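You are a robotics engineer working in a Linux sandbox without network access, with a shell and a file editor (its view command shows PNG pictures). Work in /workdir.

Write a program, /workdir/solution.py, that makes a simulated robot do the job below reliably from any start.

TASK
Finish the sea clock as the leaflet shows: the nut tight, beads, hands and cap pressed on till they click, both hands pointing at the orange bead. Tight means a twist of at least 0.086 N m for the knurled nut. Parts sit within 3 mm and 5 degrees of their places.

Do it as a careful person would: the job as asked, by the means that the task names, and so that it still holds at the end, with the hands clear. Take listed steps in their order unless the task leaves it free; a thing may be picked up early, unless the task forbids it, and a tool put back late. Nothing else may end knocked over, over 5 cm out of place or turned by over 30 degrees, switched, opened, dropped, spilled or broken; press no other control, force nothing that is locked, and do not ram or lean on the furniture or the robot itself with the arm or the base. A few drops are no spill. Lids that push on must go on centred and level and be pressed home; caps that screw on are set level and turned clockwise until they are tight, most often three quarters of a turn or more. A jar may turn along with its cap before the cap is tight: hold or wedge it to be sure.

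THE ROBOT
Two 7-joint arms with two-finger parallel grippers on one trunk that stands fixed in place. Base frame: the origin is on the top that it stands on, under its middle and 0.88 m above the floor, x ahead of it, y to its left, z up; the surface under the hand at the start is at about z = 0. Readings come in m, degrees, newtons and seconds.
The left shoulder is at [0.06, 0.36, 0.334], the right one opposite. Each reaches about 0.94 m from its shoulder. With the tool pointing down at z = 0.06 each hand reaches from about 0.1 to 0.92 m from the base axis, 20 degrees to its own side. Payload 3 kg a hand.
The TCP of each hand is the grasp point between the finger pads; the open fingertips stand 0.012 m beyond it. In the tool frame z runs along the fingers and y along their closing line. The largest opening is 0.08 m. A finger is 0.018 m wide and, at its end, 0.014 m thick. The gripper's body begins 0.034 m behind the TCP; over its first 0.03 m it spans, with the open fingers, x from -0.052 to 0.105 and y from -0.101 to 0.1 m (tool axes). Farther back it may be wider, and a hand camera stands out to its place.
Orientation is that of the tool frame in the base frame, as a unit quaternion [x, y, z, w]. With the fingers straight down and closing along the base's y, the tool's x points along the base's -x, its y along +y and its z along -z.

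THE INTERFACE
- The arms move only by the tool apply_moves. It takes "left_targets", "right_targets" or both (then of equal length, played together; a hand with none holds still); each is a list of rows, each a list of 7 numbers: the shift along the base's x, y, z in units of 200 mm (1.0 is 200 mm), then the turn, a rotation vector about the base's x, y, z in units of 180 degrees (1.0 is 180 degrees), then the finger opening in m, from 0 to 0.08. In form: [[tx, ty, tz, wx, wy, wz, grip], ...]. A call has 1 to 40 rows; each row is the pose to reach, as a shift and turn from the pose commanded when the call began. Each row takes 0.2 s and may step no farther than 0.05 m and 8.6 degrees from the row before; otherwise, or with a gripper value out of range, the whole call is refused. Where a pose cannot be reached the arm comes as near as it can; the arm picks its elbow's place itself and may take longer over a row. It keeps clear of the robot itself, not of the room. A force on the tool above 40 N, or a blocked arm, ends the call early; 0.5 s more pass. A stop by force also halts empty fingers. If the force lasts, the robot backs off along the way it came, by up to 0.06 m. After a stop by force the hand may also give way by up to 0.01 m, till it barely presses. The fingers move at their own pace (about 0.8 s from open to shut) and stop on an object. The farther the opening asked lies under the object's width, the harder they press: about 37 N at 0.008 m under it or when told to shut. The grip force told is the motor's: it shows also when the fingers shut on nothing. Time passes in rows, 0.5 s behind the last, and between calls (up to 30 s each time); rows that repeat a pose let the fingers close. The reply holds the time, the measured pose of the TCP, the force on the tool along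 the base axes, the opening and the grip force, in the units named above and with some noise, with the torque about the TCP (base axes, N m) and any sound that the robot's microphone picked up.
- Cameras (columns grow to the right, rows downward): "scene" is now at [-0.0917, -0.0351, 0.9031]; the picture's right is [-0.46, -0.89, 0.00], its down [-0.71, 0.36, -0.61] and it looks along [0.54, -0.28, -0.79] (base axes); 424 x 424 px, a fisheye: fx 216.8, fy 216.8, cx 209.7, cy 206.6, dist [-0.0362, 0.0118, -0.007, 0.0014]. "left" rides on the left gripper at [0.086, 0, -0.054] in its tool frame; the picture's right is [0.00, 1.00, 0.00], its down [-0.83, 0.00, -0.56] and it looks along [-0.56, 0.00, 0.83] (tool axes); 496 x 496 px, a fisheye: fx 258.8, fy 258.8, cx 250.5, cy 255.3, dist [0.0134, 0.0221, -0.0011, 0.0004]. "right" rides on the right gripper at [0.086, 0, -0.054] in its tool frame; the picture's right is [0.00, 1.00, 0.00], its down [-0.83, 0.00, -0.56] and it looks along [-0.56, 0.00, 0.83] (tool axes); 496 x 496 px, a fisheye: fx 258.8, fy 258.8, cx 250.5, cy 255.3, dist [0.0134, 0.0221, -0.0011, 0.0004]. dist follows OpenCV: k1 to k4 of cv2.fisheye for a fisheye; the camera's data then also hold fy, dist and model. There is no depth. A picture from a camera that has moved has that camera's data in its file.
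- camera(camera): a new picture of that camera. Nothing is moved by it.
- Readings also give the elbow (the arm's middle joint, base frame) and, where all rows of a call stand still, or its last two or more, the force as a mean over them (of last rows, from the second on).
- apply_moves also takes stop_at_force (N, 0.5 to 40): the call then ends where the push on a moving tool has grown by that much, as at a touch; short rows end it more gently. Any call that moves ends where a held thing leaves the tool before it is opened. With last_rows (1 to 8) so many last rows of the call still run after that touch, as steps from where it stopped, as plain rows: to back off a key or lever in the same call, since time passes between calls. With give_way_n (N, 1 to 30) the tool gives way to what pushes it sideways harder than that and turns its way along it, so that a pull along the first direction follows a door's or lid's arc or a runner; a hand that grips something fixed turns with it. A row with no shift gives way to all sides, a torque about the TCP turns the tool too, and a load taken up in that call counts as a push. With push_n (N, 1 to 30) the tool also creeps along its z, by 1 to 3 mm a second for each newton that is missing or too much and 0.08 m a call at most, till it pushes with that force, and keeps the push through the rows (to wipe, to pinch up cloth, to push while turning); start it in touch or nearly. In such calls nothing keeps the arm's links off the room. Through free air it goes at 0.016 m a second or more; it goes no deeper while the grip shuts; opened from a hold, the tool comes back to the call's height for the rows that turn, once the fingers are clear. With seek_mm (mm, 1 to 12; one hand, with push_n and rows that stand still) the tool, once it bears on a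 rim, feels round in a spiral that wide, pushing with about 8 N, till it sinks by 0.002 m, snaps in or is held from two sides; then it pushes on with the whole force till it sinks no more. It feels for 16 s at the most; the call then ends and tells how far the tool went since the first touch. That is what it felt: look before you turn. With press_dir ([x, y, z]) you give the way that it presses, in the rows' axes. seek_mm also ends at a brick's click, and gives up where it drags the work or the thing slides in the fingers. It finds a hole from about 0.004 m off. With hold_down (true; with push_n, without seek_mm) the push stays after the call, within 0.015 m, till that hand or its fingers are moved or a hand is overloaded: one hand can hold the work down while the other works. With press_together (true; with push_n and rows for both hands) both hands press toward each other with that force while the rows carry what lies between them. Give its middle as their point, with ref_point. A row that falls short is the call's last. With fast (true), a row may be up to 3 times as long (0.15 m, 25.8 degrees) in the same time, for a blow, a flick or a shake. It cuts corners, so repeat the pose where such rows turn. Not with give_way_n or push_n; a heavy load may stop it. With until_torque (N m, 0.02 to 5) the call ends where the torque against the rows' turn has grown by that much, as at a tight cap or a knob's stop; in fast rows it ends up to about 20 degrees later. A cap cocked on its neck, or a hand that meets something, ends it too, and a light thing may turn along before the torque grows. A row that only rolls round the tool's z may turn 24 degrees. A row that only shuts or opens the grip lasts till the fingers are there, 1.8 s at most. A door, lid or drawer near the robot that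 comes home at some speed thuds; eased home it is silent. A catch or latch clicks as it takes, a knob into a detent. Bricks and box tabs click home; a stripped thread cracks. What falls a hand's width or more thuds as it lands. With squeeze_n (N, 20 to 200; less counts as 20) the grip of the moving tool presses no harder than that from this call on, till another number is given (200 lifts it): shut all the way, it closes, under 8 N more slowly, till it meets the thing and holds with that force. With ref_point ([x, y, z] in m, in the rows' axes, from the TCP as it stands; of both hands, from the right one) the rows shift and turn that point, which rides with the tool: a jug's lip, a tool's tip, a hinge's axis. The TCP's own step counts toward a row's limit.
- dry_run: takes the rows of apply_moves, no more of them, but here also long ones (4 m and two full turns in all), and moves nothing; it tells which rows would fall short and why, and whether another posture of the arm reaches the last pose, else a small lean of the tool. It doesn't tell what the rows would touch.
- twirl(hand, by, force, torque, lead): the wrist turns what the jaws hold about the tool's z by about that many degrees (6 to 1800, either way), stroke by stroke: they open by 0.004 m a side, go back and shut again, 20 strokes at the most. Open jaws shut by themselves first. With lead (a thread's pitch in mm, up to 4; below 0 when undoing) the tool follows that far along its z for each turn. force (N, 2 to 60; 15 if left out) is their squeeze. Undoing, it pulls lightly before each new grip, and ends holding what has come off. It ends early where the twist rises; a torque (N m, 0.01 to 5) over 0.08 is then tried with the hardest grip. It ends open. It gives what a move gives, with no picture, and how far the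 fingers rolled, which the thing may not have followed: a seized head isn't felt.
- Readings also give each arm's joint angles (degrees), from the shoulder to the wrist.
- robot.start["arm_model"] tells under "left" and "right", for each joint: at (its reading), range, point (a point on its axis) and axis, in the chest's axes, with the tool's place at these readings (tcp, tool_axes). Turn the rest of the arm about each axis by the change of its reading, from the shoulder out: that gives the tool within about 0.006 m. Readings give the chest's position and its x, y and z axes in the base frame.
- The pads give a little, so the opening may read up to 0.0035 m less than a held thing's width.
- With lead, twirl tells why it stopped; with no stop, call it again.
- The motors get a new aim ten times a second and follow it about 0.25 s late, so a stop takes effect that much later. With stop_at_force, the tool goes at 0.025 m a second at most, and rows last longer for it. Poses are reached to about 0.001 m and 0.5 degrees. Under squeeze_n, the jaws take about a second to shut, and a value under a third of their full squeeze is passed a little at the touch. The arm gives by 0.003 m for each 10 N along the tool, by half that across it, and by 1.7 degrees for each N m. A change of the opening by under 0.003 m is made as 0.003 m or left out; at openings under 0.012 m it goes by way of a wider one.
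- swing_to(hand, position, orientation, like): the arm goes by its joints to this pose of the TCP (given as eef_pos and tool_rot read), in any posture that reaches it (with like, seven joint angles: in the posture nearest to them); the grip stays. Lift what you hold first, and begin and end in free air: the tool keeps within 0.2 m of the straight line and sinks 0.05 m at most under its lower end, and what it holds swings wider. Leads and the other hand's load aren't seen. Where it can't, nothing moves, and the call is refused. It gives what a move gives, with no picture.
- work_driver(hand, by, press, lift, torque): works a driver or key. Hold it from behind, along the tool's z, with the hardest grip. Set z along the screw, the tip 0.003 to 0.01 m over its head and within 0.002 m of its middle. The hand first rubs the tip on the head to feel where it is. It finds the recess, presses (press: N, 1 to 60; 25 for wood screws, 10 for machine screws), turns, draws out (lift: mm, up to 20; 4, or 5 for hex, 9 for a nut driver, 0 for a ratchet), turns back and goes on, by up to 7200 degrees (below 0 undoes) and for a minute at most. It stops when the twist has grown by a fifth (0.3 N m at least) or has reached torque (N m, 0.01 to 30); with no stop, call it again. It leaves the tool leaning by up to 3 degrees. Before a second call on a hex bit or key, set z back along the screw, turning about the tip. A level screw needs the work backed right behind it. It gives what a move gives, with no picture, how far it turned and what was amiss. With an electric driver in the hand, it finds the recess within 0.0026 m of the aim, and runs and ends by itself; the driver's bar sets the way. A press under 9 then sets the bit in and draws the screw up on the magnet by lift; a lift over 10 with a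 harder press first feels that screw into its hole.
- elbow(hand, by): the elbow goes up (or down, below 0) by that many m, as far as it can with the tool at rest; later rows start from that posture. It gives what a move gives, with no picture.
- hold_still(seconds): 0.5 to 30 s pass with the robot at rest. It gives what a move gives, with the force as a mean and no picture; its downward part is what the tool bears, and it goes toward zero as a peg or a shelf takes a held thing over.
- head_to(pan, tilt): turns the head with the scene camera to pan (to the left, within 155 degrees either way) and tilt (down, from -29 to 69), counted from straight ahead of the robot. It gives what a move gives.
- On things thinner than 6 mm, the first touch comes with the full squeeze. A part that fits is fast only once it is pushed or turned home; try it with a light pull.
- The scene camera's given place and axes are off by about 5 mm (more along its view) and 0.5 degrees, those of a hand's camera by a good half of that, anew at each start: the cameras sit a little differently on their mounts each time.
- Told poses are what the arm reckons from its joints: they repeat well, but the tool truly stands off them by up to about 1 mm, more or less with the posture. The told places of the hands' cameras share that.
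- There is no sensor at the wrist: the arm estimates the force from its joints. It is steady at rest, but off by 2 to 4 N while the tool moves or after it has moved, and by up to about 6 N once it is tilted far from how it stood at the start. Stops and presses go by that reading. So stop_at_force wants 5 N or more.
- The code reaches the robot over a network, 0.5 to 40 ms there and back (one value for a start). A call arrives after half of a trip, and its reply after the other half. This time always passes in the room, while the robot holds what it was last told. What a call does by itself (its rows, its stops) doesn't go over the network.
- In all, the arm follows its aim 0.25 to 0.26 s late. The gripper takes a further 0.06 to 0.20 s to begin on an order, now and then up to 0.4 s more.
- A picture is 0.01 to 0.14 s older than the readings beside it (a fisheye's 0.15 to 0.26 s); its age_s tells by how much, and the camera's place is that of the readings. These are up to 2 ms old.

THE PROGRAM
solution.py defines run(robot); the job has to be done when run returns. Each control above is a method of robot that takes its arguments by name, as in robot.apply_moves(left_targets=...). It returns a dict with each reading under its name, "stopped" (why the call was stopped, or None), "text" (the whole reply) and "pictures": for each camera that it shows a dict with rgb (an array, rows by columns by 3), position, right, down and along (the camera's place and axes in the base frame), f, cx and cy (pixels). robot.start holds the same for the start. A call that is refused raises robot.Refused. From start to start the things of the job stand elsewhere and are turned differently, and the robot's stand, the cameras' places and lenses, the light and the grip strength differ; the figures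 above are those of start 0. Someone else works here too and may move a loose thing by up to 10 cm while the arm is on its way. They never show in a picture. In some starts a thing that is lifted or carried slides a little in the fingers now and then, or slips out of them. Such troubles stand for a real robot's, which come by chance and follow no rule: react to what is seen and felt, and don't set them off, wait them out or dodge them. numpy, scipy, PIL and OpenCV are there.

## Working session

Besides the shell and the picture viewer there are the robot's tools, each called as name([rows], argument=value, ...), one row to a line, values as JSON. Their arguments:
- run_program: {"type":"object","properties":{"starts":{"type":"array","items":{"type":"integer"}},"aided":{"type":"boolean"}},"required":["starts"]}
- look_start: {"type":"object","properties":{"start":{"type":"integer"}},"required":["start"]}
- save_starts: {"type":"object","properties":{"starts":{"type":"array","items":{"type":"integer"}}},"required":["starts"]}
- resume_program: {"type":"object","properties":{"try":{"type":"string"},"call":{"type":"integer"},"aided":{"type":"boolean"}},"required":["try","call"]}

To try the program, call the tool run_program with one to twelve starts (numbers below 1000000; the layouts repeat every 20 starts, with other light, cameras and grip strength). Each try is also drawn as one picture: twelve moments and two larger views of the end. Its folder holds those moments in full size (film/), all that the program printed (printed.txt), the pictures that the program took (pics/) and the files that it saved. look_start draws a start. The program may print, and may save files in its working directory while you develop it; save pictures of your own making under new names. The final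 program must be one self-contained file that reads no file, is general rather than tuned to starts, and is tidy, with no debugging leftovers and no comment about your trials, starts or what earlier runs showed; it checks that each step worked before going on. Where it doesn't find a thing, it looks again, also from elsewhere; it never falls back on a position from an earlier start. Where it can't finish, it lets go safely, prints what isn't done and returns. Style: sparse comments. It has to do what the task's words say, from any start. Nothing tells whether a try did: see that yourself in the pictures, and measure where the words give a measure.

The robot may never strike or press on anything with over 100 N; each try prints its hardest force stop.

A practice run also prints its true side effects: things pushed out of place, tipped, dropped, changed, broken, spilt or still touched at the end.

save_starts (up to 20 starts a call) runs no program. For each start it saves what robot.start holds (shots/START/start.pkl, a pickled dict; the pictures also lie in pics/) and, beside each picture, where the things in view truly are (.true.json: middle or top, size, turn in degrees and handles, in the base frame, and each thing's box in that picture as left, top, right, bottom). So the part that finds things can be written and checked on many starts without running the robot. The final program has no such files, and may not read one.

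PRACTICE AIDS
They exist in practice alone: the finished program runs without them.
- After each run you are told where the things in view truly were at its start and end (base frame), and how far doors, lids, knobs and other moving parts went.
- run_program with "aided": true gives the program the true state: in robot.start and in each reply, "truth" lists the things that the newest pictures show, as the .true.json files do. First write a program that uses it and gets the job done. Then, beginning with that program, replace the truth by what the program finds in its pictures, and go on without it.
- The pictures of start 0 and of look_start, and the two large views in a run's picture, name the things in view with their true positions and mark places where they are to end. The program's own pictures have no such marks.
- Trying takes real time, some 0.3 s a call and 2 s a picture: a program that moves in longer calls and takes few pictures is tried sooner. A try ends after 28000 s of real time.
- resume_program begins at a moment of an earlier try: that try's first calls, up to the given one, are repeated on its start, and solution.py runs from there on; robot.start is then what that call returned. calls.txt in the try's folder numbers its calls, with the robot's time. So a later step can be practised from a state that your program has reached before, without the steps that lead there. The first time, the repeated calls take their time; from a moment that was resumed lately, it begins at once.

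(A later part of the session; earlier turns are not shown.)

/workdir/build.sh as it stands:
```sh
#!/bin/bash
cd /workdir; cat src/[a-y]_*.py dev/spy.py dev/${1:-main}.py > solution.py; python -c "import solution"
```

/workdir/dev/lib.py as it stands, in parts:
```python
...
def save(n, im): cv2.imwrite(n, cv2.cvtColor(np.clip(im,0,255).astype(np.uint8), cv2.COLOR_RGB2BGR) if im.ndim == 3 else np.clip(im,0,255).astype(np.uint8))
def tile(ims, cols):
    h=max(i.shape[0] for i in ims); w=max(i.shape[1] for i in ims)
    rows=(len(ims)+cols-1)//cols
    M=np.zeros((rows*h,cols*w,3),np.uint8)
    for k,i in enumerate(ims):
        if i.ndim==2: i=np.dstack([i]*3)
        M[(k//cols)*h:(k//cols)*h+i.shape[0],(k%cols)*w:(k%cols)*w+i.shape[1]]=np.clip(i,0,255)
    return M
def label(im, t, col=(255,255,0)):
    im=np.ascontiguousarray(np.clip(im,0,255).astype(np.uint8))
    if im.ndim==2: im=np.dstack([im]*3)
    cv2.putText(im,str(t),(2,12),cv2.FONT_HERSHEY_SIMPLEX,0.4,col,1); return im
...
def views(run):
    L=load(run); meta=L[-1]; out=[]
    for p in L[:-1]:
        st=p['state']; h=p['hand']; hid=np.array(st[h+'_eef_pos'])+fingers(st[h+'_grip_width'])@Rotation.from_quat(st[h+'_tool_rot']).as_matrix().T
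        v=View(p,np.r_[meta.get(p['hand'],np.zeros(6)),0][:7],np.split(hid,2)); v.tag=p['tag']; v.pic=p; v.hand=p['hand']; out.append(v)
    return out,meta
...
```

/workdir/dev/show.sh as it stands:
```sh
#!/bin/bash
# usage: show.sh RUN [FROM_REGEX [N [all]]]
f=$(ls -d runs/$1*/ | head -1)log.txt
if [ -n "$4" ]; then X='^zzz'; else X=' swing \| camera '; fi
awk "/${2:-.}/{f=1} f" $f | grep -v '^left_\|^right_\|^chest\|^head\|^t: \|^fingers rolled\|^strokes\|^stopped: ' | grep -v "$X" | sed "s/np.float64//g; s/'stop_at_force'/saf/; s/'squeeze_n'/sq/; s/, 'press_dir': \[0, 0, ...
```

```bash
cd /workdir && tail -3 runs/037_start9/log.txt | cut -c150-900; grep -n "hardest\|leant" runs/03[347]*/log.txt | cut -c1-60; dev/show.sh 034_start11 "= nut" 60 | sed -n '12,52p' | sed 's/<<run_path>.Part object at 0x[0-9a-f]*>/P/' | cut -c1-190; python - <<'E'
import sys; sys.path.insert(0,'/workdir/dev')
from lib import *
V,meta=views('037_start13'); V9,_=views('037_start9')
save('/tmp/a.png',tile([label(V[82].rgb*1.3,'13 near'),label(V[81].rgb*1.3,'13 low'),cv2.resize(cv2.imread(sorted(glob.glob('runs/037_start9/film/*.png'))[-1])[...,::-1],(496,496))],3))
print(V9[-1].pic['state']['left_joint angles'], sorted(glob.glob('runs/037_start9/film/*'))[-4:])
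E
```

```text
 N', 'hardest press of base, trunk or arm so far: 37 N', 'stopped (left hand): the arm was blocked (forearm on something outside); the commanded pose is now the measure']
runs/037_start9/log.txt:115:   #96 swing l t126/143 [306.5, 
TRACK [248.14   1.46  35.3 ] 7.12 [0.2 0.1 0.2 0.3 0.3 0.1 0.2]
#86 r t115/185 [248.6,1.4,114.7] y0.2 p0.1 F [0.5,1.1,-0.4] Tz -0.01 w 22.8  
#87 r t116/186 [248.2,1.7,92.0] y0.2 p0.1 F [-0.6,0.7,0.4] Tz 0.06 w 22.8  
#88 r t120/192 [248.3,1.4,59.5] y0.2 p0.2 F [0.0,0.8,-0.8] Tz 0.14 w 22.7 {saf: 6} 
#89 r t121/194 [248.2,1.4,59.4] y0.2 p0.2 F [0.6,1.7,0.3] Tz 0.14 w 31.6  
#90 r t123/196 [247.7,1.5,115.1] y0.2 p0.1 F [0.0,1.4,-2.2] Tz -0.14 w 31.6  
TRACK [248.15   0.99  35.3 ] 7.05 [0.1 0.1 0.1 0.1 0.6 0.1 0.1]
SEAT nut 0.55 5.0
#92 r t125/199 [247.7,1.5,114.8] y0.2 p0.2 F [0.2,1.4,-1.9] Tz -0.13 w 34.7  
#93 r t126/200 [248.0,0.6,114.7] y0.2 p0.2 F [0.4,1.5,-1.1] Tz -0.09 w 34.7  
#94 r t127/201 [248.0,0.3,74.3] y0.2 p0.2 F [0.7,0.6,-0.3] Tz 0.08 w 34.7  
#95 r t128/204 [248.4,1.5,59.0] y0.2 p0.2 F [0.6,-0.6,0.9] Tz 0.07 w 34.7 {saf: 7} 
#96 r t130/205 [248.4,1.4,59.0] y0.2 p0.2 F [0.5,-0.5,1.2] Tz 0.07 w 22.7 {sq: 60} 
#97 twirl r t191/335 [248.6,-0.3,56.8] y-80.2 p-0.1 F [1.5,0.1,2.5] Tz -0.03 w 35.8 {'by': 900,'torque': 0.06,'force': 15,'lead': 1.0} ['fingers rolled: 800.0','strokes: 5']
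#98 twirl r t258/487 [248.5,-0.8,53.7] y-80.0 p-0.4 F [0.1,0.0,0.9] Tz 0.1 w 35.1 {'by': 900,'torque': 0.06,'force': 15,'lead': 1.0} ['fingers rolled: 721.0','strokes: 7']
#99 twirl r t322/609 [249.6,-0.8,51.3] y53.2 p0.4 F [0.3,1.0,0.2] Tz -0.07 w 35.3 {'by': 900,'torque': 0.06,'force': 15,'lead': 1.0} ['fingers rolled: 647.0','strokes: 6','stopped: the twist
#100 twirl r t335/639 [249.9,-0.8,51.1] y32.3 p0.1 F [0.8,1.1,-0.2] Tz 0.08 w 36.3 {'by': 24,'torque': 0.14,'force': 15,'lead': 1.0} ['fingers rolled: 9.0','strokes: 2','stopped: the twist a
#101 r t336/640 [249.9,-0.8,51.1] y32.3 p0.1 F [0.7,1.1,0.0] Tz 0.07 w 32.2  
#102 r t338/641 [249.8,-1.4,114.7] y32.3 p0.1 F [0.6,0.2,-1.4] Tz -0.04 w 32.2  
TRACK [248.81  -1.38  35.3 ] 3.69 [0.1 0.1 0.3 0.2 0.4 0.3 0.2]
SEAT nut 0.48 4.1
#104 r t340/644 [249.8,-1.3,114.9] y32.3 p0.1 F [1.7,0.1,-1.5] Tz -0.06 w 35.1  
TRACK [248.77  -1.47  35.3 ] 3.73 [0.2 0.1 0.1 0.2 0.3 0.1 0.2]
#108 r t343/649 [249.0,-1.6,114.7] y-0.1 p-0.0 F [1.9,-0.8,-0.6] Tz -0.1 w 35.1  
#109 r t344/650 [249.1,-1.5,73.6] y-0.1 p-0.0 F [0.5,-1.2,0.9] Tz 0.24 w 35.1  
#110 r t346/652 [248.9,-1.3,58.4] y-0.1 p-0.0 F [1.6,-0.2,1.8] Tz 0.17 w 35.1 {saf: 7} 
#111 r t347/655 [248.8,-1.8,59.3] y-0.1 p-0.0 F [0.3,0.4,0.3] Tz 0.11 w 4.8 {sq: 60} ['stopped in row 1 (right hand): the force on the tool passed its limit at 40 N (the readings are from af
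SETBACK nut the fingers shut on nothing
#112 r t348/657 [248.7,-1.9,59.2] y-0.1 p-0.0 F [0.2,0.2,-0.1] Tz 0.14 w 29.8  
#113 r t349/658 [249.3,-2.1,114.8] y-0.1 p-0.0 F [1.8,0.1,-0.9] Tz -0.17 w 29.8  
TRACK [248.44  -2.    35.3 ] 3.75 [0.2 0.2 0.1 0.2 0.8 0.4 0.  0.1]
SEAT nut 0.46 3.0
#115 r t350/662 [249.3,-1.9,114.9] y-0.1 p-0.0 F [1.9,0.2,-0.8] Tz -0.17 w 33.7  
#116 r t351/662 [249.3,-1.8,114.9] y-0.1 p-0.0 F [1.7,0.2,-0.8] Tz -0.16 w 33.7  
#117 r t352/663 [248.4,-1.9,72.4] y-0.1 p-0.0 F [-0.2,0.1,-1.0] Tz 0.11 w 33.7  
#118 r t354/665 [249.0,-1.8,56.6] y-0.1 p0.0 F [0.5,0.5,0.3] Tz 0.21 w 33.7 {saf: 7} 
#119 r t355/668 [249.0,-2.0,56.6] y-0.1 p-0.0 F [0.7,-1.1,1.0] Tz 0.19 w 22.8 {sq: 60} 
#120 twirl r t367/693 [249.4,-2.1,56.4] y-14.8 p-0.0 F [0.4,0.3,0.4] Tz 0.14 w 36.8 {'by': 900,'torque': 0.06,'force': 15,'lead': 1.0} ['fingers rolled: 2.0','strokes: 2','stopped: the twist
#121 twirl r t379/719 [249.1,-2.1,56.2] y-20.3 p-0.0 F [0.7,-1.4,0.4] Tz 0.11 w 34.9 {'by': 24,'torque': 0.14,'force': 15,'lead': 1.0} ['fingers rolled: 1.0','strokes: 2','stopped: the twist
#122 r t380/720 [249.1,-2.1,56.3] y-20.3 p-0.0 F [0.6,-1.3,0.3] Tz 0.11 w 31.9  
#123 r t382/721 [248.7,-2.4,115.4] y-20.3 p-0.1 F [1.3,0.9,-1.2] Tz 0.07 w 31.9  
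[70.6, 44.5, 0.4, 84.6, 28.6, 66.4, -129.5] ['runs/037_start9/film/08_92s.png', 'runs/037_start9/film/09_104s.png', 'runs/037_start9/film/10_117s.png', 'runs/037_start9/film/11_125s.png']
```

View /tmp/a.png

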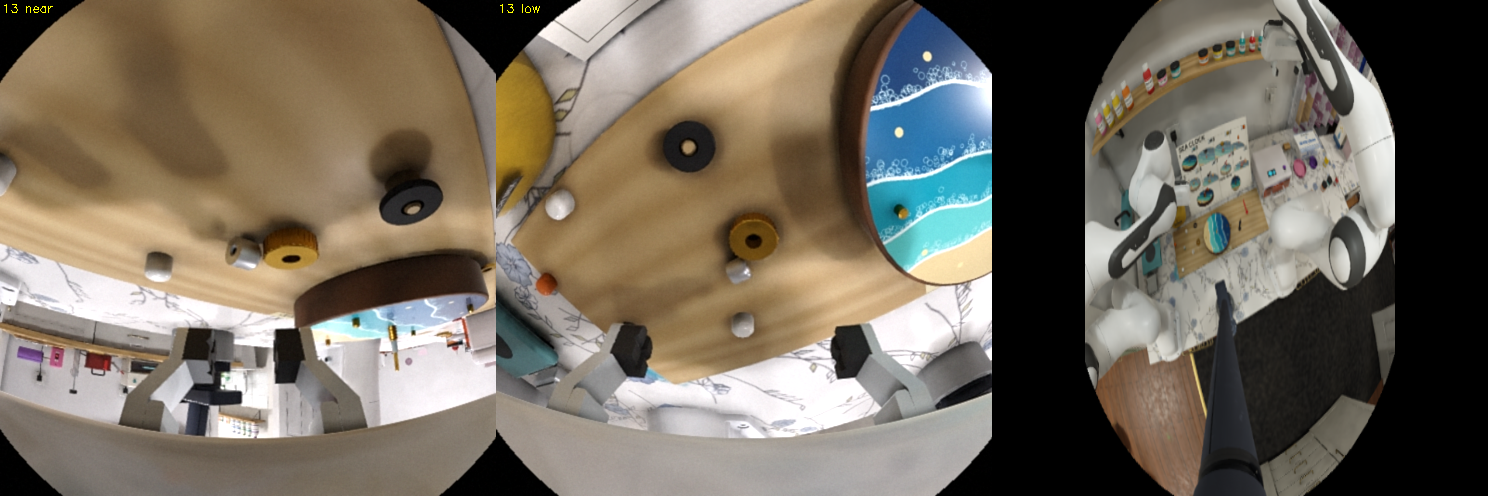

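```bash
cd /workdir && ./build.sh && wc -l src/* && cat src/a_head.py src/b_view.py src/c_chain.py
```

```text
   64 src/a_head.py
   96 src/b_view.py
   44 src/c_chain.py
  118 src/d_clock.py
  109 src/e_room.py
  150 src/f_parts.py
  151 src/g_scene.py
  179 src/m_arm.py
  148 src/n_plan.py
  179 src/p_eyes.py
  268 src/r_job.py
 1506 total
"""Finishes the sea clock: washer, nut, four hour beads, both hands and the cap."""
import time
from collections import namedtuple
from functools import cache
from itertools import combinations, pairwise, permutations, product

import cv2
import numpy as np
from scipy import ndimage
from scipy.optimize import least_squares
from scipy.spatial.transform import Rotation

UP = np.array([0.0, 0.0, 1.0])
DOWN = np.diag([-1.0, 1.0, -1.0])
Pose = namedtuple('Pose', 'p yaw pitch', defaults=(0.0, 0.0))


class Failed(Exception):
    """A step cannot be finished."""


class Setback(Exception):
    """An attempt went wrong and may be repeated."""


def turn(axis, degrees):
    return cv2.Rodrigues(np.asarray(axis, float) * np.radians(degrees))[0]


def rotvec(R):
    return Rotation.from_matrix(R).as_rotvec(degrees=True)


def attitude(yaw, pitch=0.0):
    """Fingers down; at yaw 0 the camera is on the robot's side, and pitch raises it."""
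    return turn(UP, yaw) @ turn([0, 1, 0], pitch) @ DOWN


def unit(v):
    return v / np.linalg.norm(v, axis=-1, keepdims=True)


def ramp(x, start, end):
    return np.clip((x - start) / (end - start), 0, 1)


def heading(degrees):
    return np.array([np.cos(np.radians(degrees)), np.sin(np.radians(degrees)), 0.0])


def bearing(v):
    return float(np.degrees(np.arctan2(v[1], v[0])))


def wrap(degrees, period=360.0):
    return (degrees + period / 2) % period - period / 2


def at_height(p, z):
    return np.array([p[0], p[1], z])


def flat_distance(a, b):
    return float(np.hypot(a[0] - b[0], a[1] - b[1]))


def blur(image, sigma):
    return cv2.GaussianBlur(np.float32(image), (0, 0), sigma)


def tones(rgb):
    """Red over green, green over blue and brightness, as logarithms."""
    logs = np.log(rgb + 8)
    return np.stack([logs[..., 0] - logs[..., 1], logs[..., 1] - logs[..., 2], logs[..., 1]], -1)


class View:
    """A fisheye picture and its camera's pose, corrected by what is known of the mount."""

    def __init__(self, picture, mount, hidden=()):
        self.rgb = np.asarray(picture['rgb'], np.float32)
        U, _, Vt = np.linalg.svd(np.column_stack([picture['right'], picture['down'], picture['along']]))
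        self.told_R, self.told_eye = U @ Vt, np.array(picture['position'], float)
        self.f = np.array([picture['f'], picture['fy']])
        self.centre = np.array([picture['cx'], picture['cy']])
        self.dist, self.colours = np.array(picture['dist']), {}
        self.correct(mount)
        rows, columns = np.indices(self.rgb.shape[:2])
        free = np.uint8((np.hypot(columns - self.centre[0], rows - self.centre[1]) < 280) & (rows < self.centre[1] + 140))
        for points in hidden:
            cv2.fillConvexPoly(free, cv2.convexHull(np.int32(self.project(points))), 0)
        self.free = cv2.erode(free, np.ones((17, 17)), borderValue=0)
        tone, self.wood = tones(self.rgb[:320:4, ::4]).reshape(-1, 3), np.array([0.18, 0.34, 4.7])
        for _ in range(2):
            wooden = (np.abs(tone - self.wood) < [0.12, 0.14, 0.9]).all(1)
            self.wood = np.median(tone[wooden], axis=0) if wooden.sum() > 200 else self.wood

    def correct(self, mount):
        """The mount holds the camera's shift and turn on the hand, and the error in the arm's height."""
        self.eye = self.told_eye + self.told_R @ mount[:3] + mount[6] * UP
        self.R = self.told_R @ cv2.Rodrigues(np.array(mount[3:6]))[0]

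    def bend(self, t):
        k, s = self.dist, t * t
        return t * (1 + s * (k[0] + s * (k[1] + s * (k[2] + s * k[3]))))

    def project(self, points):
        q = (np.asarray(points) - self.eye) @ self.R
        r = np.hypot(q[..., 0], q[..., 1]) + 1e-12
        return q[..., :2] * (self.bend(np.arctan2(r, q[..., 2])) / r)[..., None] * self.f + self.centre

    def ray(self, pixels):
        m = (np.asarray(pixels, float) - self.centre) / self.f
        d = np.linalg.norm(m, axis=-1) + 1e-12
        t = d.copy()
        for _ in range(12):
            t += d - self.bend(t)
        return np.concatenate([m * (np.sin(t) / d)[..., None], np.cos(t)[..., None]], -1) @ self.R.T

    def on_plane(self, pixels, z):
        d = self.ray(pixels)
        return self.eye + d * ((z - self.eye[2]) / d[..., 2])[..., None]

    def shows(self, points):
        """Whether the points lie in the picture, clear of the hand."""
        column, row = np.moveaxis(np.clip(self.project(points), 0, len(self.free) - 1).astype(int), -1, 0)
        return self.free[row, column] > 0

    def sample(self, points, image=None):
        px = self.project(points).astype(np.float32)
        px = px.reshape(-1, px.shape[-2], 2)
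        out = cv2.remap(self.rgb if image is None else image, px, None, cv2.INTER_LINEAR)
        return out.reshape(np.shape(points)[:-1] + out.shape[2:])

    def alike(self, colour):
        """From 0 to 1, how much each pixel is of that colour; the board's wood tells the light's cast."""
        if colour not in self.colours:
            rgb = blur(self.rgb, 0.6)
            tone = tones(rgb) - self.wood
            tint = tone[..., 0] + 0.14 + 1j * (tone[..., 1] + 0.3)
            strength, hue = np.abs(tint), np.angle(tint, deg=True)
            if colour == 'pale':
                image = ramp(strength, 0.27, 0.08) * ramp(tone[..., 2], -0.8, -0.3)
            elif colour == 'black':
                value = np.log(rgb.max(-1) + 8)
                image = ramp(strength, 0.4, 0.18) * ramp(ndimage.grey_closing(value, 51) - value, 0.25, 0.8)
            elif colour == 'red':
                image = ramp(tint.real - 0.8 * tint.imag, 0.1, 0.55) * ramp(hue, 36, 26)
            elif colour == 'orange':
                image = ramp(tint.real - 0.42 * tint.imag, 0.04, 0.19) * ramp(hue, 18, 32) * ramp(strength, 0.15, 0.4)
            else:
                image = ramp(strength, 0.45, 0.85) * ramp(hue, 58, 68) * ramp(hue, 110, 95)
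            self.colours[colour] = np.float32(image)
        return self.colours[colour]


def grid(centre, half_x, half_y, step):
    """Points of a level patch; rows run along x and columns along y."""
    x, y = (np.arange(-round(h / step), round(h / step) + 1) * step for h in (half_x, half_y))
    return np.stack(np.broadcast_arrays(centre[0] + x[:, None], centre[1] + y[None, :], centre[2]), -1)


class Chain:
    """Kinematics of one arm, from the robot's own arm model."""

    def __init__(self, start, hand):
        model, chest = start['arm_model'][hand], np.array(start['chest position'])
        self.at = np.array(model['at'])
        self.low, self.high = np.array(model['range']).T
        self.points = np.array(model['point']) + chest
        self.axes = np.array([a / np.linalg.norm(a) for a in np.array(model['axis'])])
        self.tcp = np.array(model['tcp']) + chest
        self.tool = np.array(model['tool_axes']).T
        self.shoulder = self.points[0]
        self.sense = np.sign(self.axes[0][2])

    def forward(self, q):
        R, t, points, axes = np.eye(3), np.zeros(3), [], []
        for p, a, d in zip(self.points, self.axes, q - self.at):
            points.append(R @ p + t)
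            axes.append(R @ a)
            Q = turn(a, d)
            t, R = t + R @ (p - Q @ p), R @ Q
        return R @ self.tcp + t, R @ self.tool, np.array(points), np.array(axes)

    def inverse(self, p, yaw, pitch=0.0):
        """Joint angles with the elbow up, or None."""
        R = attitude(yaw, pitch)
        out = p - 0.21 * R[:, 2] - self.shoulder
        swing, far = bearing(out), np.hypot(out[0], out[1])
        middle = (self.low[6] + self.high[6]) / 2
        roll = middle + wrap(self.sense * (swing - yaw) - middle)
        q = np.array([self.sense * swing, 150 * far - 58, 0, 195 - 130 * far, 0, 45, roll])
        rest, keep = q.copy(), np.diag([0.004, 0, 0.02, 0, 0.006, 0, 0])
        for step in range(40):
            tcp, tool, points, axes = self.forward(q)
            miss = np.r_[p - tcp, 0.3 * cv2.Rodrigues(R @ tool.T)[0].ravel()]
            if step > 8 and np.abs(miss).max() < 2e-4:
                return q
            J = np.vstack([np.cross(axes, tcp - points).T, 0.3 * axes.T])
            pull = keep @ keep * (step < 8)
            dq = np.linalg.solve(J.T @ J + pull + 1e-4 * np.eye(7), J.T @ miss - pull @ np.radians(q - rest))
            q = np.clip(q + np.clip(np.degrees(dq), -20, 20), self.low + 1.5, self.high - 1.5)
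        return None
```

```bash
cd /workdir && cat src/d_clock.py src/e_room.py
```

```text
FACE_Z, FACE_RADIUS, DOT_RADIUS, PIN_RADIUS = 0.0353, 0.081, 0.0645, 0.066
DOT_HOURS = (1, 2, 4, 5, 7, 8, 10, 11)
MOUNT_SPREAD = np.array([0.002] * 3 + [0.003] * 3 + [0.0004])


class Clock:
    """The middle of the face and the bearing of twelve o'clock."""

    def __init__(self, centre, noon):
        self.centre, self.noon = np.array(centre, float), noon

    def at(self, hour, radius):
        return self.centre + radius * heading(self.noon - 30 * hour)


def coolness(rgb):
    return (rgb[..., 1] + rgb[..., 2] - 2 * rgb[..., 0]) / (rgb.sum(-1) + 30)


def rough_noon(views, centre):
    """The painted sea deepens from sand to navy toward twelve o'clock."""
    near = grid([0, 0, 0], 0.07, 0.07, 0.002).reshape(-1, 3)
    near = near[np.linalg.norm(near, axis=1) < 0.07]
    slopes = []
    for view in views:
        seen = near[view.shows(centre + near)]
        rgb = view.sample(centre + seen)
        hue = (rgb[:, 2] - rgb[:, 1]) / (np.ptp(rgb, axis=1) + 10)
        slopes.append(np.linalg.lstsq(seen + UP, hue, rcond=None)[0])
    return bearing(np.median(slopes, axis=0))


def spot_clock(view):
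    """The rough place of the clock, by its sea and its strip of sand."""
    step = 0.003
    points = grid([0.27, view.eye[1], FACE_Z], 0.24, 0.6, step)
    sea = np.clip((coolness(view.sample(points)) - 0.05) / 0.25, 0, 1).astype(np.float32)
    near = grid([0, 0, 0], 0.096, 0.096, step)
    r = np.linalg.norm(near, axis=-1)
    best, centre = 0.5, None
    for noon in range(0, 360, 10):
        water = (r < FACE_RADIUS - 0.003) & (near @ heading(noon) > -0.043)
        dry = ~water & (r < 0.096)
        score = cv2.matchTemplate(sea, (water / water.sum() - dry / dry.sum()).astype(np.float32), cv2.TM_CCORR)
        i, j = np.unravel_index(score.argmax(), score.shape)
        if score[i, j] > best and view.shows(points[i + len(near) // 2, j + len(near) // 2]):
            best, centre = score[i, j], points[i + len(near) // 2, j + len(near) // 2]
    return None if centre is None else Clock(centre, rough_noon([view], centre))


def find_dots(view, clock, reach, twist):
    """(hour, pixel) of each painted dot that shows, searched round a guess of the clock's place."""
    step = 0.0004
    points = grid(clock.centre, 0.075 + reach, 0.075 + reach, step)
    red = np.sqrt(view.sample(points)[..., 0] + 10)
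    core, fine = cv2.GaussianBlur(red, (0, 0), 2.0), cv2.GaussianBlur(red, (0, 0), 1.2)
    ring = np.zeros((21, 21), np.uint8)
    cv2.circle(ring, (10, 10), 9, 1)
    rise = np.clip(core - cv2.dilate(core, ring), 0, 1.5)
    wide, n, mid = cv2.GaussianBlur(rise, (0, 0), 2.0), round(reach / step), len(points) // 2
    best = (-1.0, None)
    for noon in clock.noon + np.arange(-twist, twist + 0.1, 0.5):
        cells = np.array([mid + np.round(DOT_RADIUS / step * heading(noon - 30 * h)[:2]) for h in DOT_HOURS], int)
        score = sum(wide[i - n:i + n + 1, j - n:j + n + 1] for i, j in cells)
        if score.max() > best[0]:
            best = (score.max(), cells + np.unravel_index(score.argmax(), score.shape) - n)
    dots = []
    offsets = np.stack(np.mgrid[-11:12, -11:12], -1)
    distance = np.linalg.norm(offsets, axis=-1)
    for hour, (i, j) in zip(DOT_HOURS, best[1]):
        local = rise[i - 6:i + 7, j - 6:j + 7]
        if local.max() < 0.3 or not view.shows(points[i, j]):
            continue
        i, j = np.array([i, j]) + np.unravel_index(local.argmax(), local.shape) - 6
        patch = fine[i - 11:i + 12, j - 11:j + 12] ** 2
        floor = np.median(patch[distance > 8.5])
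        weight = np.clip((patch - floor) / (patch[11, 11] - floor) - 0.35, 0, 0.4) * (distance < 8.5)
        shift = (weight[..., None] * offsets).sum((0, 1)) / weight.sum()
        dots.append((hour, view.project(points[i, j] + np.r_[shift * step, 0])))
    return dots


def fit_clock(sightings, clock, mount=()):
    """Fits the clock, and the camera's mount if one is given, to (view, dots) pairs; also gives the misses in pixels."""
    def unpack(x):
        return Clock([x[0], x[1], FACE_Z], np.degrees(x[2]))

    def misses(x):
        out = []
        for view, dots in sightings:
            if len(mount):
                view.correct(x[3:])
            places = np.array([unpack(x).at(hour, DOT_RADIUS) for hour, _ in dots])
            out.append((view.project(places) - [pixel for _, pixel in dots]).ravel() / 0.3)
        return np.concatenate(out + [x[3:] / MOUNT_SPREAD[:len(mount)]])

    x = np.r_[clock.centre[:2], np.radians(clock.noon), mount]
    for loss in ('soft_l1', 'cauchy'):
        x = least_squares(misses, x, loss=loss, f_scale=1.5, x_scale=0.001).x
    pixels = misses(x)[:2 * sum(len(dots) for _, dots in sightings)].reshape(-1, 2)
    return unpack(x), x[3:], 0.3 * np.linalg.norm(pixels, axis=1)


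def fit_mount(views, centre, mount):
    """The clock and the camera's mount from views all round, or None if too little of the clock shows."""
    if len(views) < 3:
        return None
    clock = Clock(centre, rough_noon(views, centre))
    for reach, twist in ((0.012, 12), (0.006, 4), (0.002, 1.5)):
        sightings = [(view, find_dots(view, clock, reach, twist)) for view in views]
        sightings = [(view, dots) for view, dots in sightings if len(dots) > 1]
        if len(sightings) < 3:
            return None
        clock, mount, misses = fit_clock(sightings, clock, mount)
    log('CALIB', np.round(clock.centre * 1000, 2), round(clock.noon, 2), np.round(mount[:3] * 1000, 2), np.round(np.degrees(mount[3:6]), 2), np.round(mount[6] * 1000, 2), len(views), len(misses), np.round(np.median(misses), 2))
    return (clock, mount) if (misses < 0.8).sum() >= max(16, 0.7 * len(misses)) else None


BOARD_Z, BOARD_HALF = 0.009, np.array([0.1, 0.29])
BASES = np.array([[0.06, 0.36, 0.0], [0.06, -0.36, 0.0]])

# Room left to the things round the board, in its axes.
# Boxes: x from, x to, y from, y to, height, rise along x. Posts: x, y, radius, height.
BENCH_BOXES = np.array([
    [0.105, 1.0, -0.30, 0.19, 0.01, 1.45],
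    [-0.13, 1.0, 0.37, 1.0, 0.028, 0.0],
    [0.02, 1.0, 0.41, 1.0, 0.4, 0.0],
    [0.035, 1.0, -1.0, -0.295, 0.105, 0.0],
    [-0.005, 1.0, -1.0, -0.35, 0.05, 0.0],
    [0.21, 1.0, -1.0, 1.0, 1.0, 0.0],
])
BENCH_POSTS = (
    (0.168, 0.24, 0.06, 0.025), (0.168, 0.24, 0.055, 0.05), (0.168, 0.24, 0.051, 0.071), (0.168, 0.24, 0.035, 0.1),
    (0.114, 0.405, 0.025, 0.055),
)


def warmth(rgb):
    return (rgb[..., 0] - rgb[..., 2]) / (rgb[..., 0] + rgb[..., 2] + 20)


class Board:
    def __init__(self, centre, yaw):
        self.centre, self.yaw, self.axes = at_height(centre, 0), yaw, turn(UP, yaw)

    def local(self, points):
        return (points - self.centre) @ self.axes

    def at(self, x, y, z=BOARD_Z):
        return self.centre + self.axes @ [x, y, z]

    def inset(self, points):
        """How far inside the board's edge the points lie."""
        return (BOARD_HALF - np.abs(self.local(points)[..., :2])).min(-1)


def fit_board(views, guesses, gap):
    """Fits the board's outline to the edge between wood and cloth, from the best of the guesses."""
    warm = [blur(warmth(view.rgb), 0.8) for view in views]
    along = np.linspace(-0.96, 0.96, 60)
    rim = np.concatenate([np.c_[np.full(60, s), along, np.zeros(60)] for s in (-1, 1)]
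                         + [np.c_[along[::2], np.full(30, s), np.zeros(30)] for s in (-1, 1)])
    outward = np.trunc(rim)
    rim = rim * np.r_[BOARD_HALF, 0] + BOARD_Z * UP

    def contrast(board, gap):
        points = board.centre + np.array([rim - gap * outward, rim + gap * outward]) @ board.axes.T
        steps = np.array([np.subtract(*view.sample(points, image)) for view, image in zip(views, warm)])
        return np.clip(steps, 0, 0.25)[seen].mean()

    seen = np.array([view.shows(guesses[len(guesses) // 2].at(0, 0, 0) + rim) for view in views])
    board = max(guesses, key=lambda board: contrast(board, gap))
    while gap > 0.0009:
        steps = np.stack(np.mgrid[-2:3, -2:3, -1:2], -1).reshape(-1, 3) * [gap / 3, gap / 3, gap * 100]
        board = max((Board(board.centre + step, board.yaw + step[2]) for step in steps), key=lambda b: contrast(b, gap))
        gap /= 2
    return board if contrast(board, 0.005) > 0.06 else None


def block(x, y, z, step):
    """Points that fill a box."""
    spans = [np.linspace(a, b, int(np.ceil(abs(b - a) / step)) + 1) for a, b in (x, y, z)]
    return np.stack(np.meshgrid(*spans), -1).reshape(-1, 3)


FINGER = np.concatenate([
    block((-0.009, 0.009), (0, 0.014), (0.012, -0.004), 0.005),
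    block((-0.012, 0.012), (0.012, 0.027), (-0.018, -0.032), 0.012),
])
BODY = np.concatenate([
    block((-0.019, 0.019), (-0.103, 0.103), (-0.034, -0.034), 0.011),
    block((-0.029, 0.029), (-0.103, 0.103), (-0.1, -0.06), 0.03),
    block((-0.053, -0.03), (-0.017, 0.017), (-0.081, -0.044), 0.012),
    block((-0.04, 0.04), (-0.088, -0.05), (-0.15, -0.112), 0.04),
    [[x, y, z] for y in (-0.013, 0, 0.013)
     for x, z in ((0.091, -0.049), (0.108, -0.072), (0.074, -0.061), (0.091, -0.084), (0.06, -0.075), (0.04, -0.082))],
    [r * heading(a) + [0, 0, z] for a in range(0, 360, 30) for r, z in ((0.047, -0.11), (0.062, -0.18), (0.062, -0.26))],
])


def fingers(opening):
    one = FINGER + [0, opening / 2, 0]
    return np.concatenate([one, one * [1, -1, 1]])


class Room:
    """What a hand has to keep clear of; posts are upright cylinders (x, y, radius, top)."""

    def __init__(self, board, posts):
        self.board = board
        self.posts = np.array(posts + [[*board.at(x, y)[:2], radius, top] for x, y, radius, top in BENCH_POSTS])
        slab = [[-BOARD_HALF[0], BOARD_HALF[0], -BOARD_HALF[1], BOARD_HALF[1], BOARD_Z, 0], [-9, 9, -9, 9, 0, 0]]
        self.boxes = np.concatenate([BENCH_BOXES, slab])

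    def distances(self, points):
        x, y, z = self.board.local(points).T[:, :, None]
        x0, x1, y0, y1, top, rise = self.boxes.T
        aside = np.maximum(np.maximum(x0 - x, x - x1), np.maximum(y0 - y, y - y1))
        boxes = np.maximum(aside, (z - top - rise * (x - x0)) / np.hypot(1, rise))
        aside = np.linalg.norm(points[:, None, :2] - self.posts[:, :2], axis=-1) - self.posts[:, 2]
        return np.minimum(boxes.min(1), np.maximum(aside, z - self.posts[:, 3]).min(1))

    def gaps(self, p, R, opening):
        """The least distances of the fingers and of the rest of the hand from anything."""
        return [self.distances(p + points @ R.T).min() for points in (fingers(opening), BODY)]
```

```bash
cd /workdir && cat src/f_parts.py
```

```text
class Kind:
    """A sort of round part; its outline is tabled, in complex numbers, for every angle between axis and view."""

    def __init__(self, name, colour, radius, height, shoulder=0.0, blade=0.0):
        self.name, self.colour, self.radius, self.height = name, colour, radius, height
        self.domed, self.blade = shoulder > 0, blade
        arc = np.linspace(0, np.pi / 2, 6)
        self.r = np.r_[radius, radius - shoulder * (1 - np.cos(arc))]
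        self.h = np.r_[-height / 2, height / 2 - shoulder * (1 - np.sin(arc))]
        rings = self.r[:, None] * np.exp(1j * np.linspace(0, 2 * np.pi, 48))
        outlines = []
        for angle in np.radians(np.arange(0, 181, 3)):
            z = self.h[:, None] * np.sin(angle) + rings.real * np.cos(angle) + 1j * rings.imag
            z = (z / (1 + (self.h[:, None] * np.cos(angle) - rings.real * np.sin(angle)) / 0.16)).ravel()
            hull = cv2.convexHull(np.float32(np.c_[z.real, z.imag] * 1e3), returnPoints=False).ravel()
            z = z[np.r_[hull, hull[0]]]
            run = np.r_[0, np.cumsum(np.abs(np.diff(z)))]
            outlines.append(np.interp(np.linspace(0, run[-1], 48, endpoint=False), run, z))
        self.outlines = np.array(outlines)
        tangent = np.roll(self.outlines, 1, axis=1) - np.roll(self.outlines, -1, axis=1)
        self.normals = 1j * tangent / np.abs(tangent)

    def depth(self, axes):
        """How far the part's middle stands over what it lies on."""
        up = np.asarray(axes)[..., 2:]
        return (self.r * np.sqrt(np.clip(1 - up ** 2, 0, 1)) - self.h * up).max(-1)


WASHER = Kind('washer', 'black', 0.0112, 0.003)
NUT = Kind('nut', 'brass', 0.0121, 0.009)
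ORANGE = Kind('orange bead', 'orange', 0.0079, 0.0124, shoulder=0.003)
WHITE = Kind('white bead', 'pale', 0.0075, 0.0124, shoulder=0.003)
SHORT = Kind('short hand', 'black', 0.0076, 0.009, blade=0.046)
LONG = Kind('long hand', 'red', 0.0076, 0.009, blade=0.07)
CAP = Kind('cap', 'pale', 0.006, 0.012, shoulder=0.0028)
BLADE_DROP = 0.0035


class Patch:
    """What a view shows round a point, redrawn square to the line of sight."""
    STEP = 0.0003

    def __init__(self, view, kind, centre, half):
        self.kind, self.centre, self.sight = kind, centre, unit(centre - view.eye)
        self.range = np.linalg.norm(centre - view.eye)
        self.margin = 1.4 * self.range / view.f[0]
        right = unit(np.cross(self.sight, view.R[:, 1]))
        down = np.cross(self.sight, right)
        self.across = right + 1j * down
        flat = grid([0, 0, 0], half, half, self.STEP)
        points = centre + flat[..., 1:2] * right + flat[..., :1] * down
        self.rgb = view.sample(points)
        self.alike, self.light = view.sample(points, view.alike(kind.colour)), tones(blur(self.rgb, 1.2))[..., 2]
        gy, gx = np.gradient(self.light - blur(self.light, 6), self.STEP * 1000)
        self.edges = (gx + 1j * gy) ** 2 / (cv2.dilate(gx ** 2 + gy ** 2, np.ones((5, 5))) + 0.025 ** 2)

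    def at(self, image, z):
        middle = len(image) // 2
        i, j = (np.clip(np.rint(v / self.STEP).astype(int) + middle, 0, 2 * middle) for v in (z.imag, z.real))
        return image[i, j]

    def outline(self, centres, axes):
        row = np.rint(np.degrees(np.arccos(np.clip(axes @ self.sight, -1, 1))) / 3).astype(int)
        spin = np.exp(1j * np.angle(axes @ self.across))[..., None]
        scale = self.range / (self.range + (centres - self.centre) @ self.sight)[..., None]
        middle = ((centres - self.centre) @ self.across)[..., None] * scale
        return middle, middle + self.kind.outlines[row] * spin * scale, self.kind.normals[row] * spin

    def score(self, centres, axes, slack=1):
        """How well the colours follow the part's outline, and whether its hole is where it should be."""
        middle, outline, normals = self.outline(centres, axes)
        inside, outside = (self.at(self.alike, outline + s * self.margin * normals) for s in (-slack, slack))
        edges = (self.at(self.edges, outline) * normals.conj() ** 2).real
        score = (inside - outside + 0.5 * inside * outside * edges).mean(-1)
        if self.kind.domed:
            facing, along = axes @ self.sight, (axes @ self.across)[..., None]
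            end = middle - np.sign(facing)[..., None] * along * self.kind.height / 2
            flanks = self.at(self.light, end + np.exp(1j * np.angle(along)) * [0.004j, -0.004j]).min(-1)
            hole = np.clip(flanks - self.at(self.light, end)[..., 0] - 0.35, -0.1, 0.4)
            score = score + 0.5 * hole * np.sign(facing) * ramp(np.abs(facing), 0.2, 0.45)
        return score


def tilted(tilt, azimuth):
    return np.sin(np.radians(tilt)) * heading(azimuth) + np.cos(np.radians(tilt)) * UP


ANY_WAY = np.array([UP, -UP] + [tilted(90, a) for a in range(0, 360, 15)]
                   + [tilted(t, a) for t in (25, 45, 65, 135) for a in range(0, 360, 20)])
STEADY = 26


def fit_part(kind, views, guess, grounds, reach, axes=ANY_WAY):
    """The (score, middle, axis) that best explain the views, for a part that lies on one of the ground heights."""
    start = at_height(guess, np.mean(grounds) + kind.height / 2)
    patches = [Patch(view, kind, start, reach + kind.radius + 0.006 + np.ptp(grounds) / 2) for view in views]
    places = np.concatenate([grid(at_height(guess, z), reach, reach, 0.001).reshape(-1, 3) for z in grounds])
    centres = places[:, None] + kind.depth(axes)[:, None] * UP
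    coarse = sum(patch.score(centres, axes) for patch in patches).argmax(0)
    nudges = grid([0, 0, 0], 0.0012, 0.0012, 0.0003).reshape(-1, 1, 3)
    centres = centres[coarse, np.arange(len(axes))] + nudges
    scores = np.array([patch.score(centres, axes) for patch in patches]) - 2e4 * (nudges ** 2).sum(-1)
    steady = np.abs(np.sin(2 * np.arccos(axes[:, 2]))) < 0.1
    total = scores.max(1).mean(0) - 0.04 * ~steady
    k = total.argmax()
    weights = np.exp(100 * (scores[..., k] - scores[..., k].max(1, keepdims=True)))
    return total[k], (weights / weights.sum(1, keepdims=True)).mean(0) @ centres[:, k], axes[k]


def fit_on_pin(kind, view, foot, rises):
    """The (score, rise) that best explain the view, for a part that is threaded on the pin at foot."""
    centres = foot + (rises[:, None] + kind.height / 2) * UP
    patch = Patch(view, kind, centres.mean(0), np.ptp(rises) / 2 + kind.radius + 0.008)
    scores = np.mean([patch.score(centres, UP, slack) for slack in (1, 2, 3)], axis=0)
    return scores.max(), np.average(rises, weights=np.exp(40 * (scores - scores.max())))


def fit_blade(kind, views, root, slopes=(0,), pointings=range(0, 360, 3)):
    """The (score, direction) of a hand's blade, which starts near root and rises by one of the slopes."""
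    stations, across = np.linspace(0.011, kind.blade - 0.005, 20), np.linspace(-0.009, 0.009, 19)
    profile = (1 - (across / 0.0037) ** 2) * np.exp(-0.5 * (across / 0.0037) ** 2)
    profile = (profile - profile.mean()) / 3.8

    def score(way, shift):
        points = root + stations[:, None, None] * way + (across[:, None] + shift) * unit(np.cross(way, UP))
        return np.mean([view.sample(points, view.alike(kind.colour)) @ profile for view in views])

    slope, pointing = max(product(slopes, pointings), key=lambda c: score(tilted(90 - c[0], c[1]), 0))
    ways = [tilted(90 - slope, pointing + d) for d in np.arange(-4, 4.1, 0.5)]
    way, shift = max(product(ways, np.linspace(-0.0012, 0.0012, 7)), key=lambda c: score(*c) - 5e3 * c[1] ** 2)
    return score(way, shift), way


class Part:
    """A loose part as it was last seen; blade is the direction in which a hand points."""

    def __init__(self, kind, score, centre, axis=UP, blade=None):
        self.kind, self.score, self.centre, self.axis, self.blade = kind, score, centre, axis, blade
        self.upright, self.ground = axis[2] > 0.98, centre[2] - kind.depth(axis)

    def along_blade(self):
        if self.blade is None:
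            return np.zeros((0, 3))
        return self.centre - BLADE_DROP * self.axis + np.arange(0.012, self.kind.blade, 0.004)[:, None] * self.blade

    def posts(self):
        body = [*self.centre[:2], self.kind.radius + 0.002 * (not self.upright), 2 * self.centre[2] - self.ground]
        return [body] + [[x, y, 0.004, z + 0.003] for x, y, z in self.along_blade()]
```

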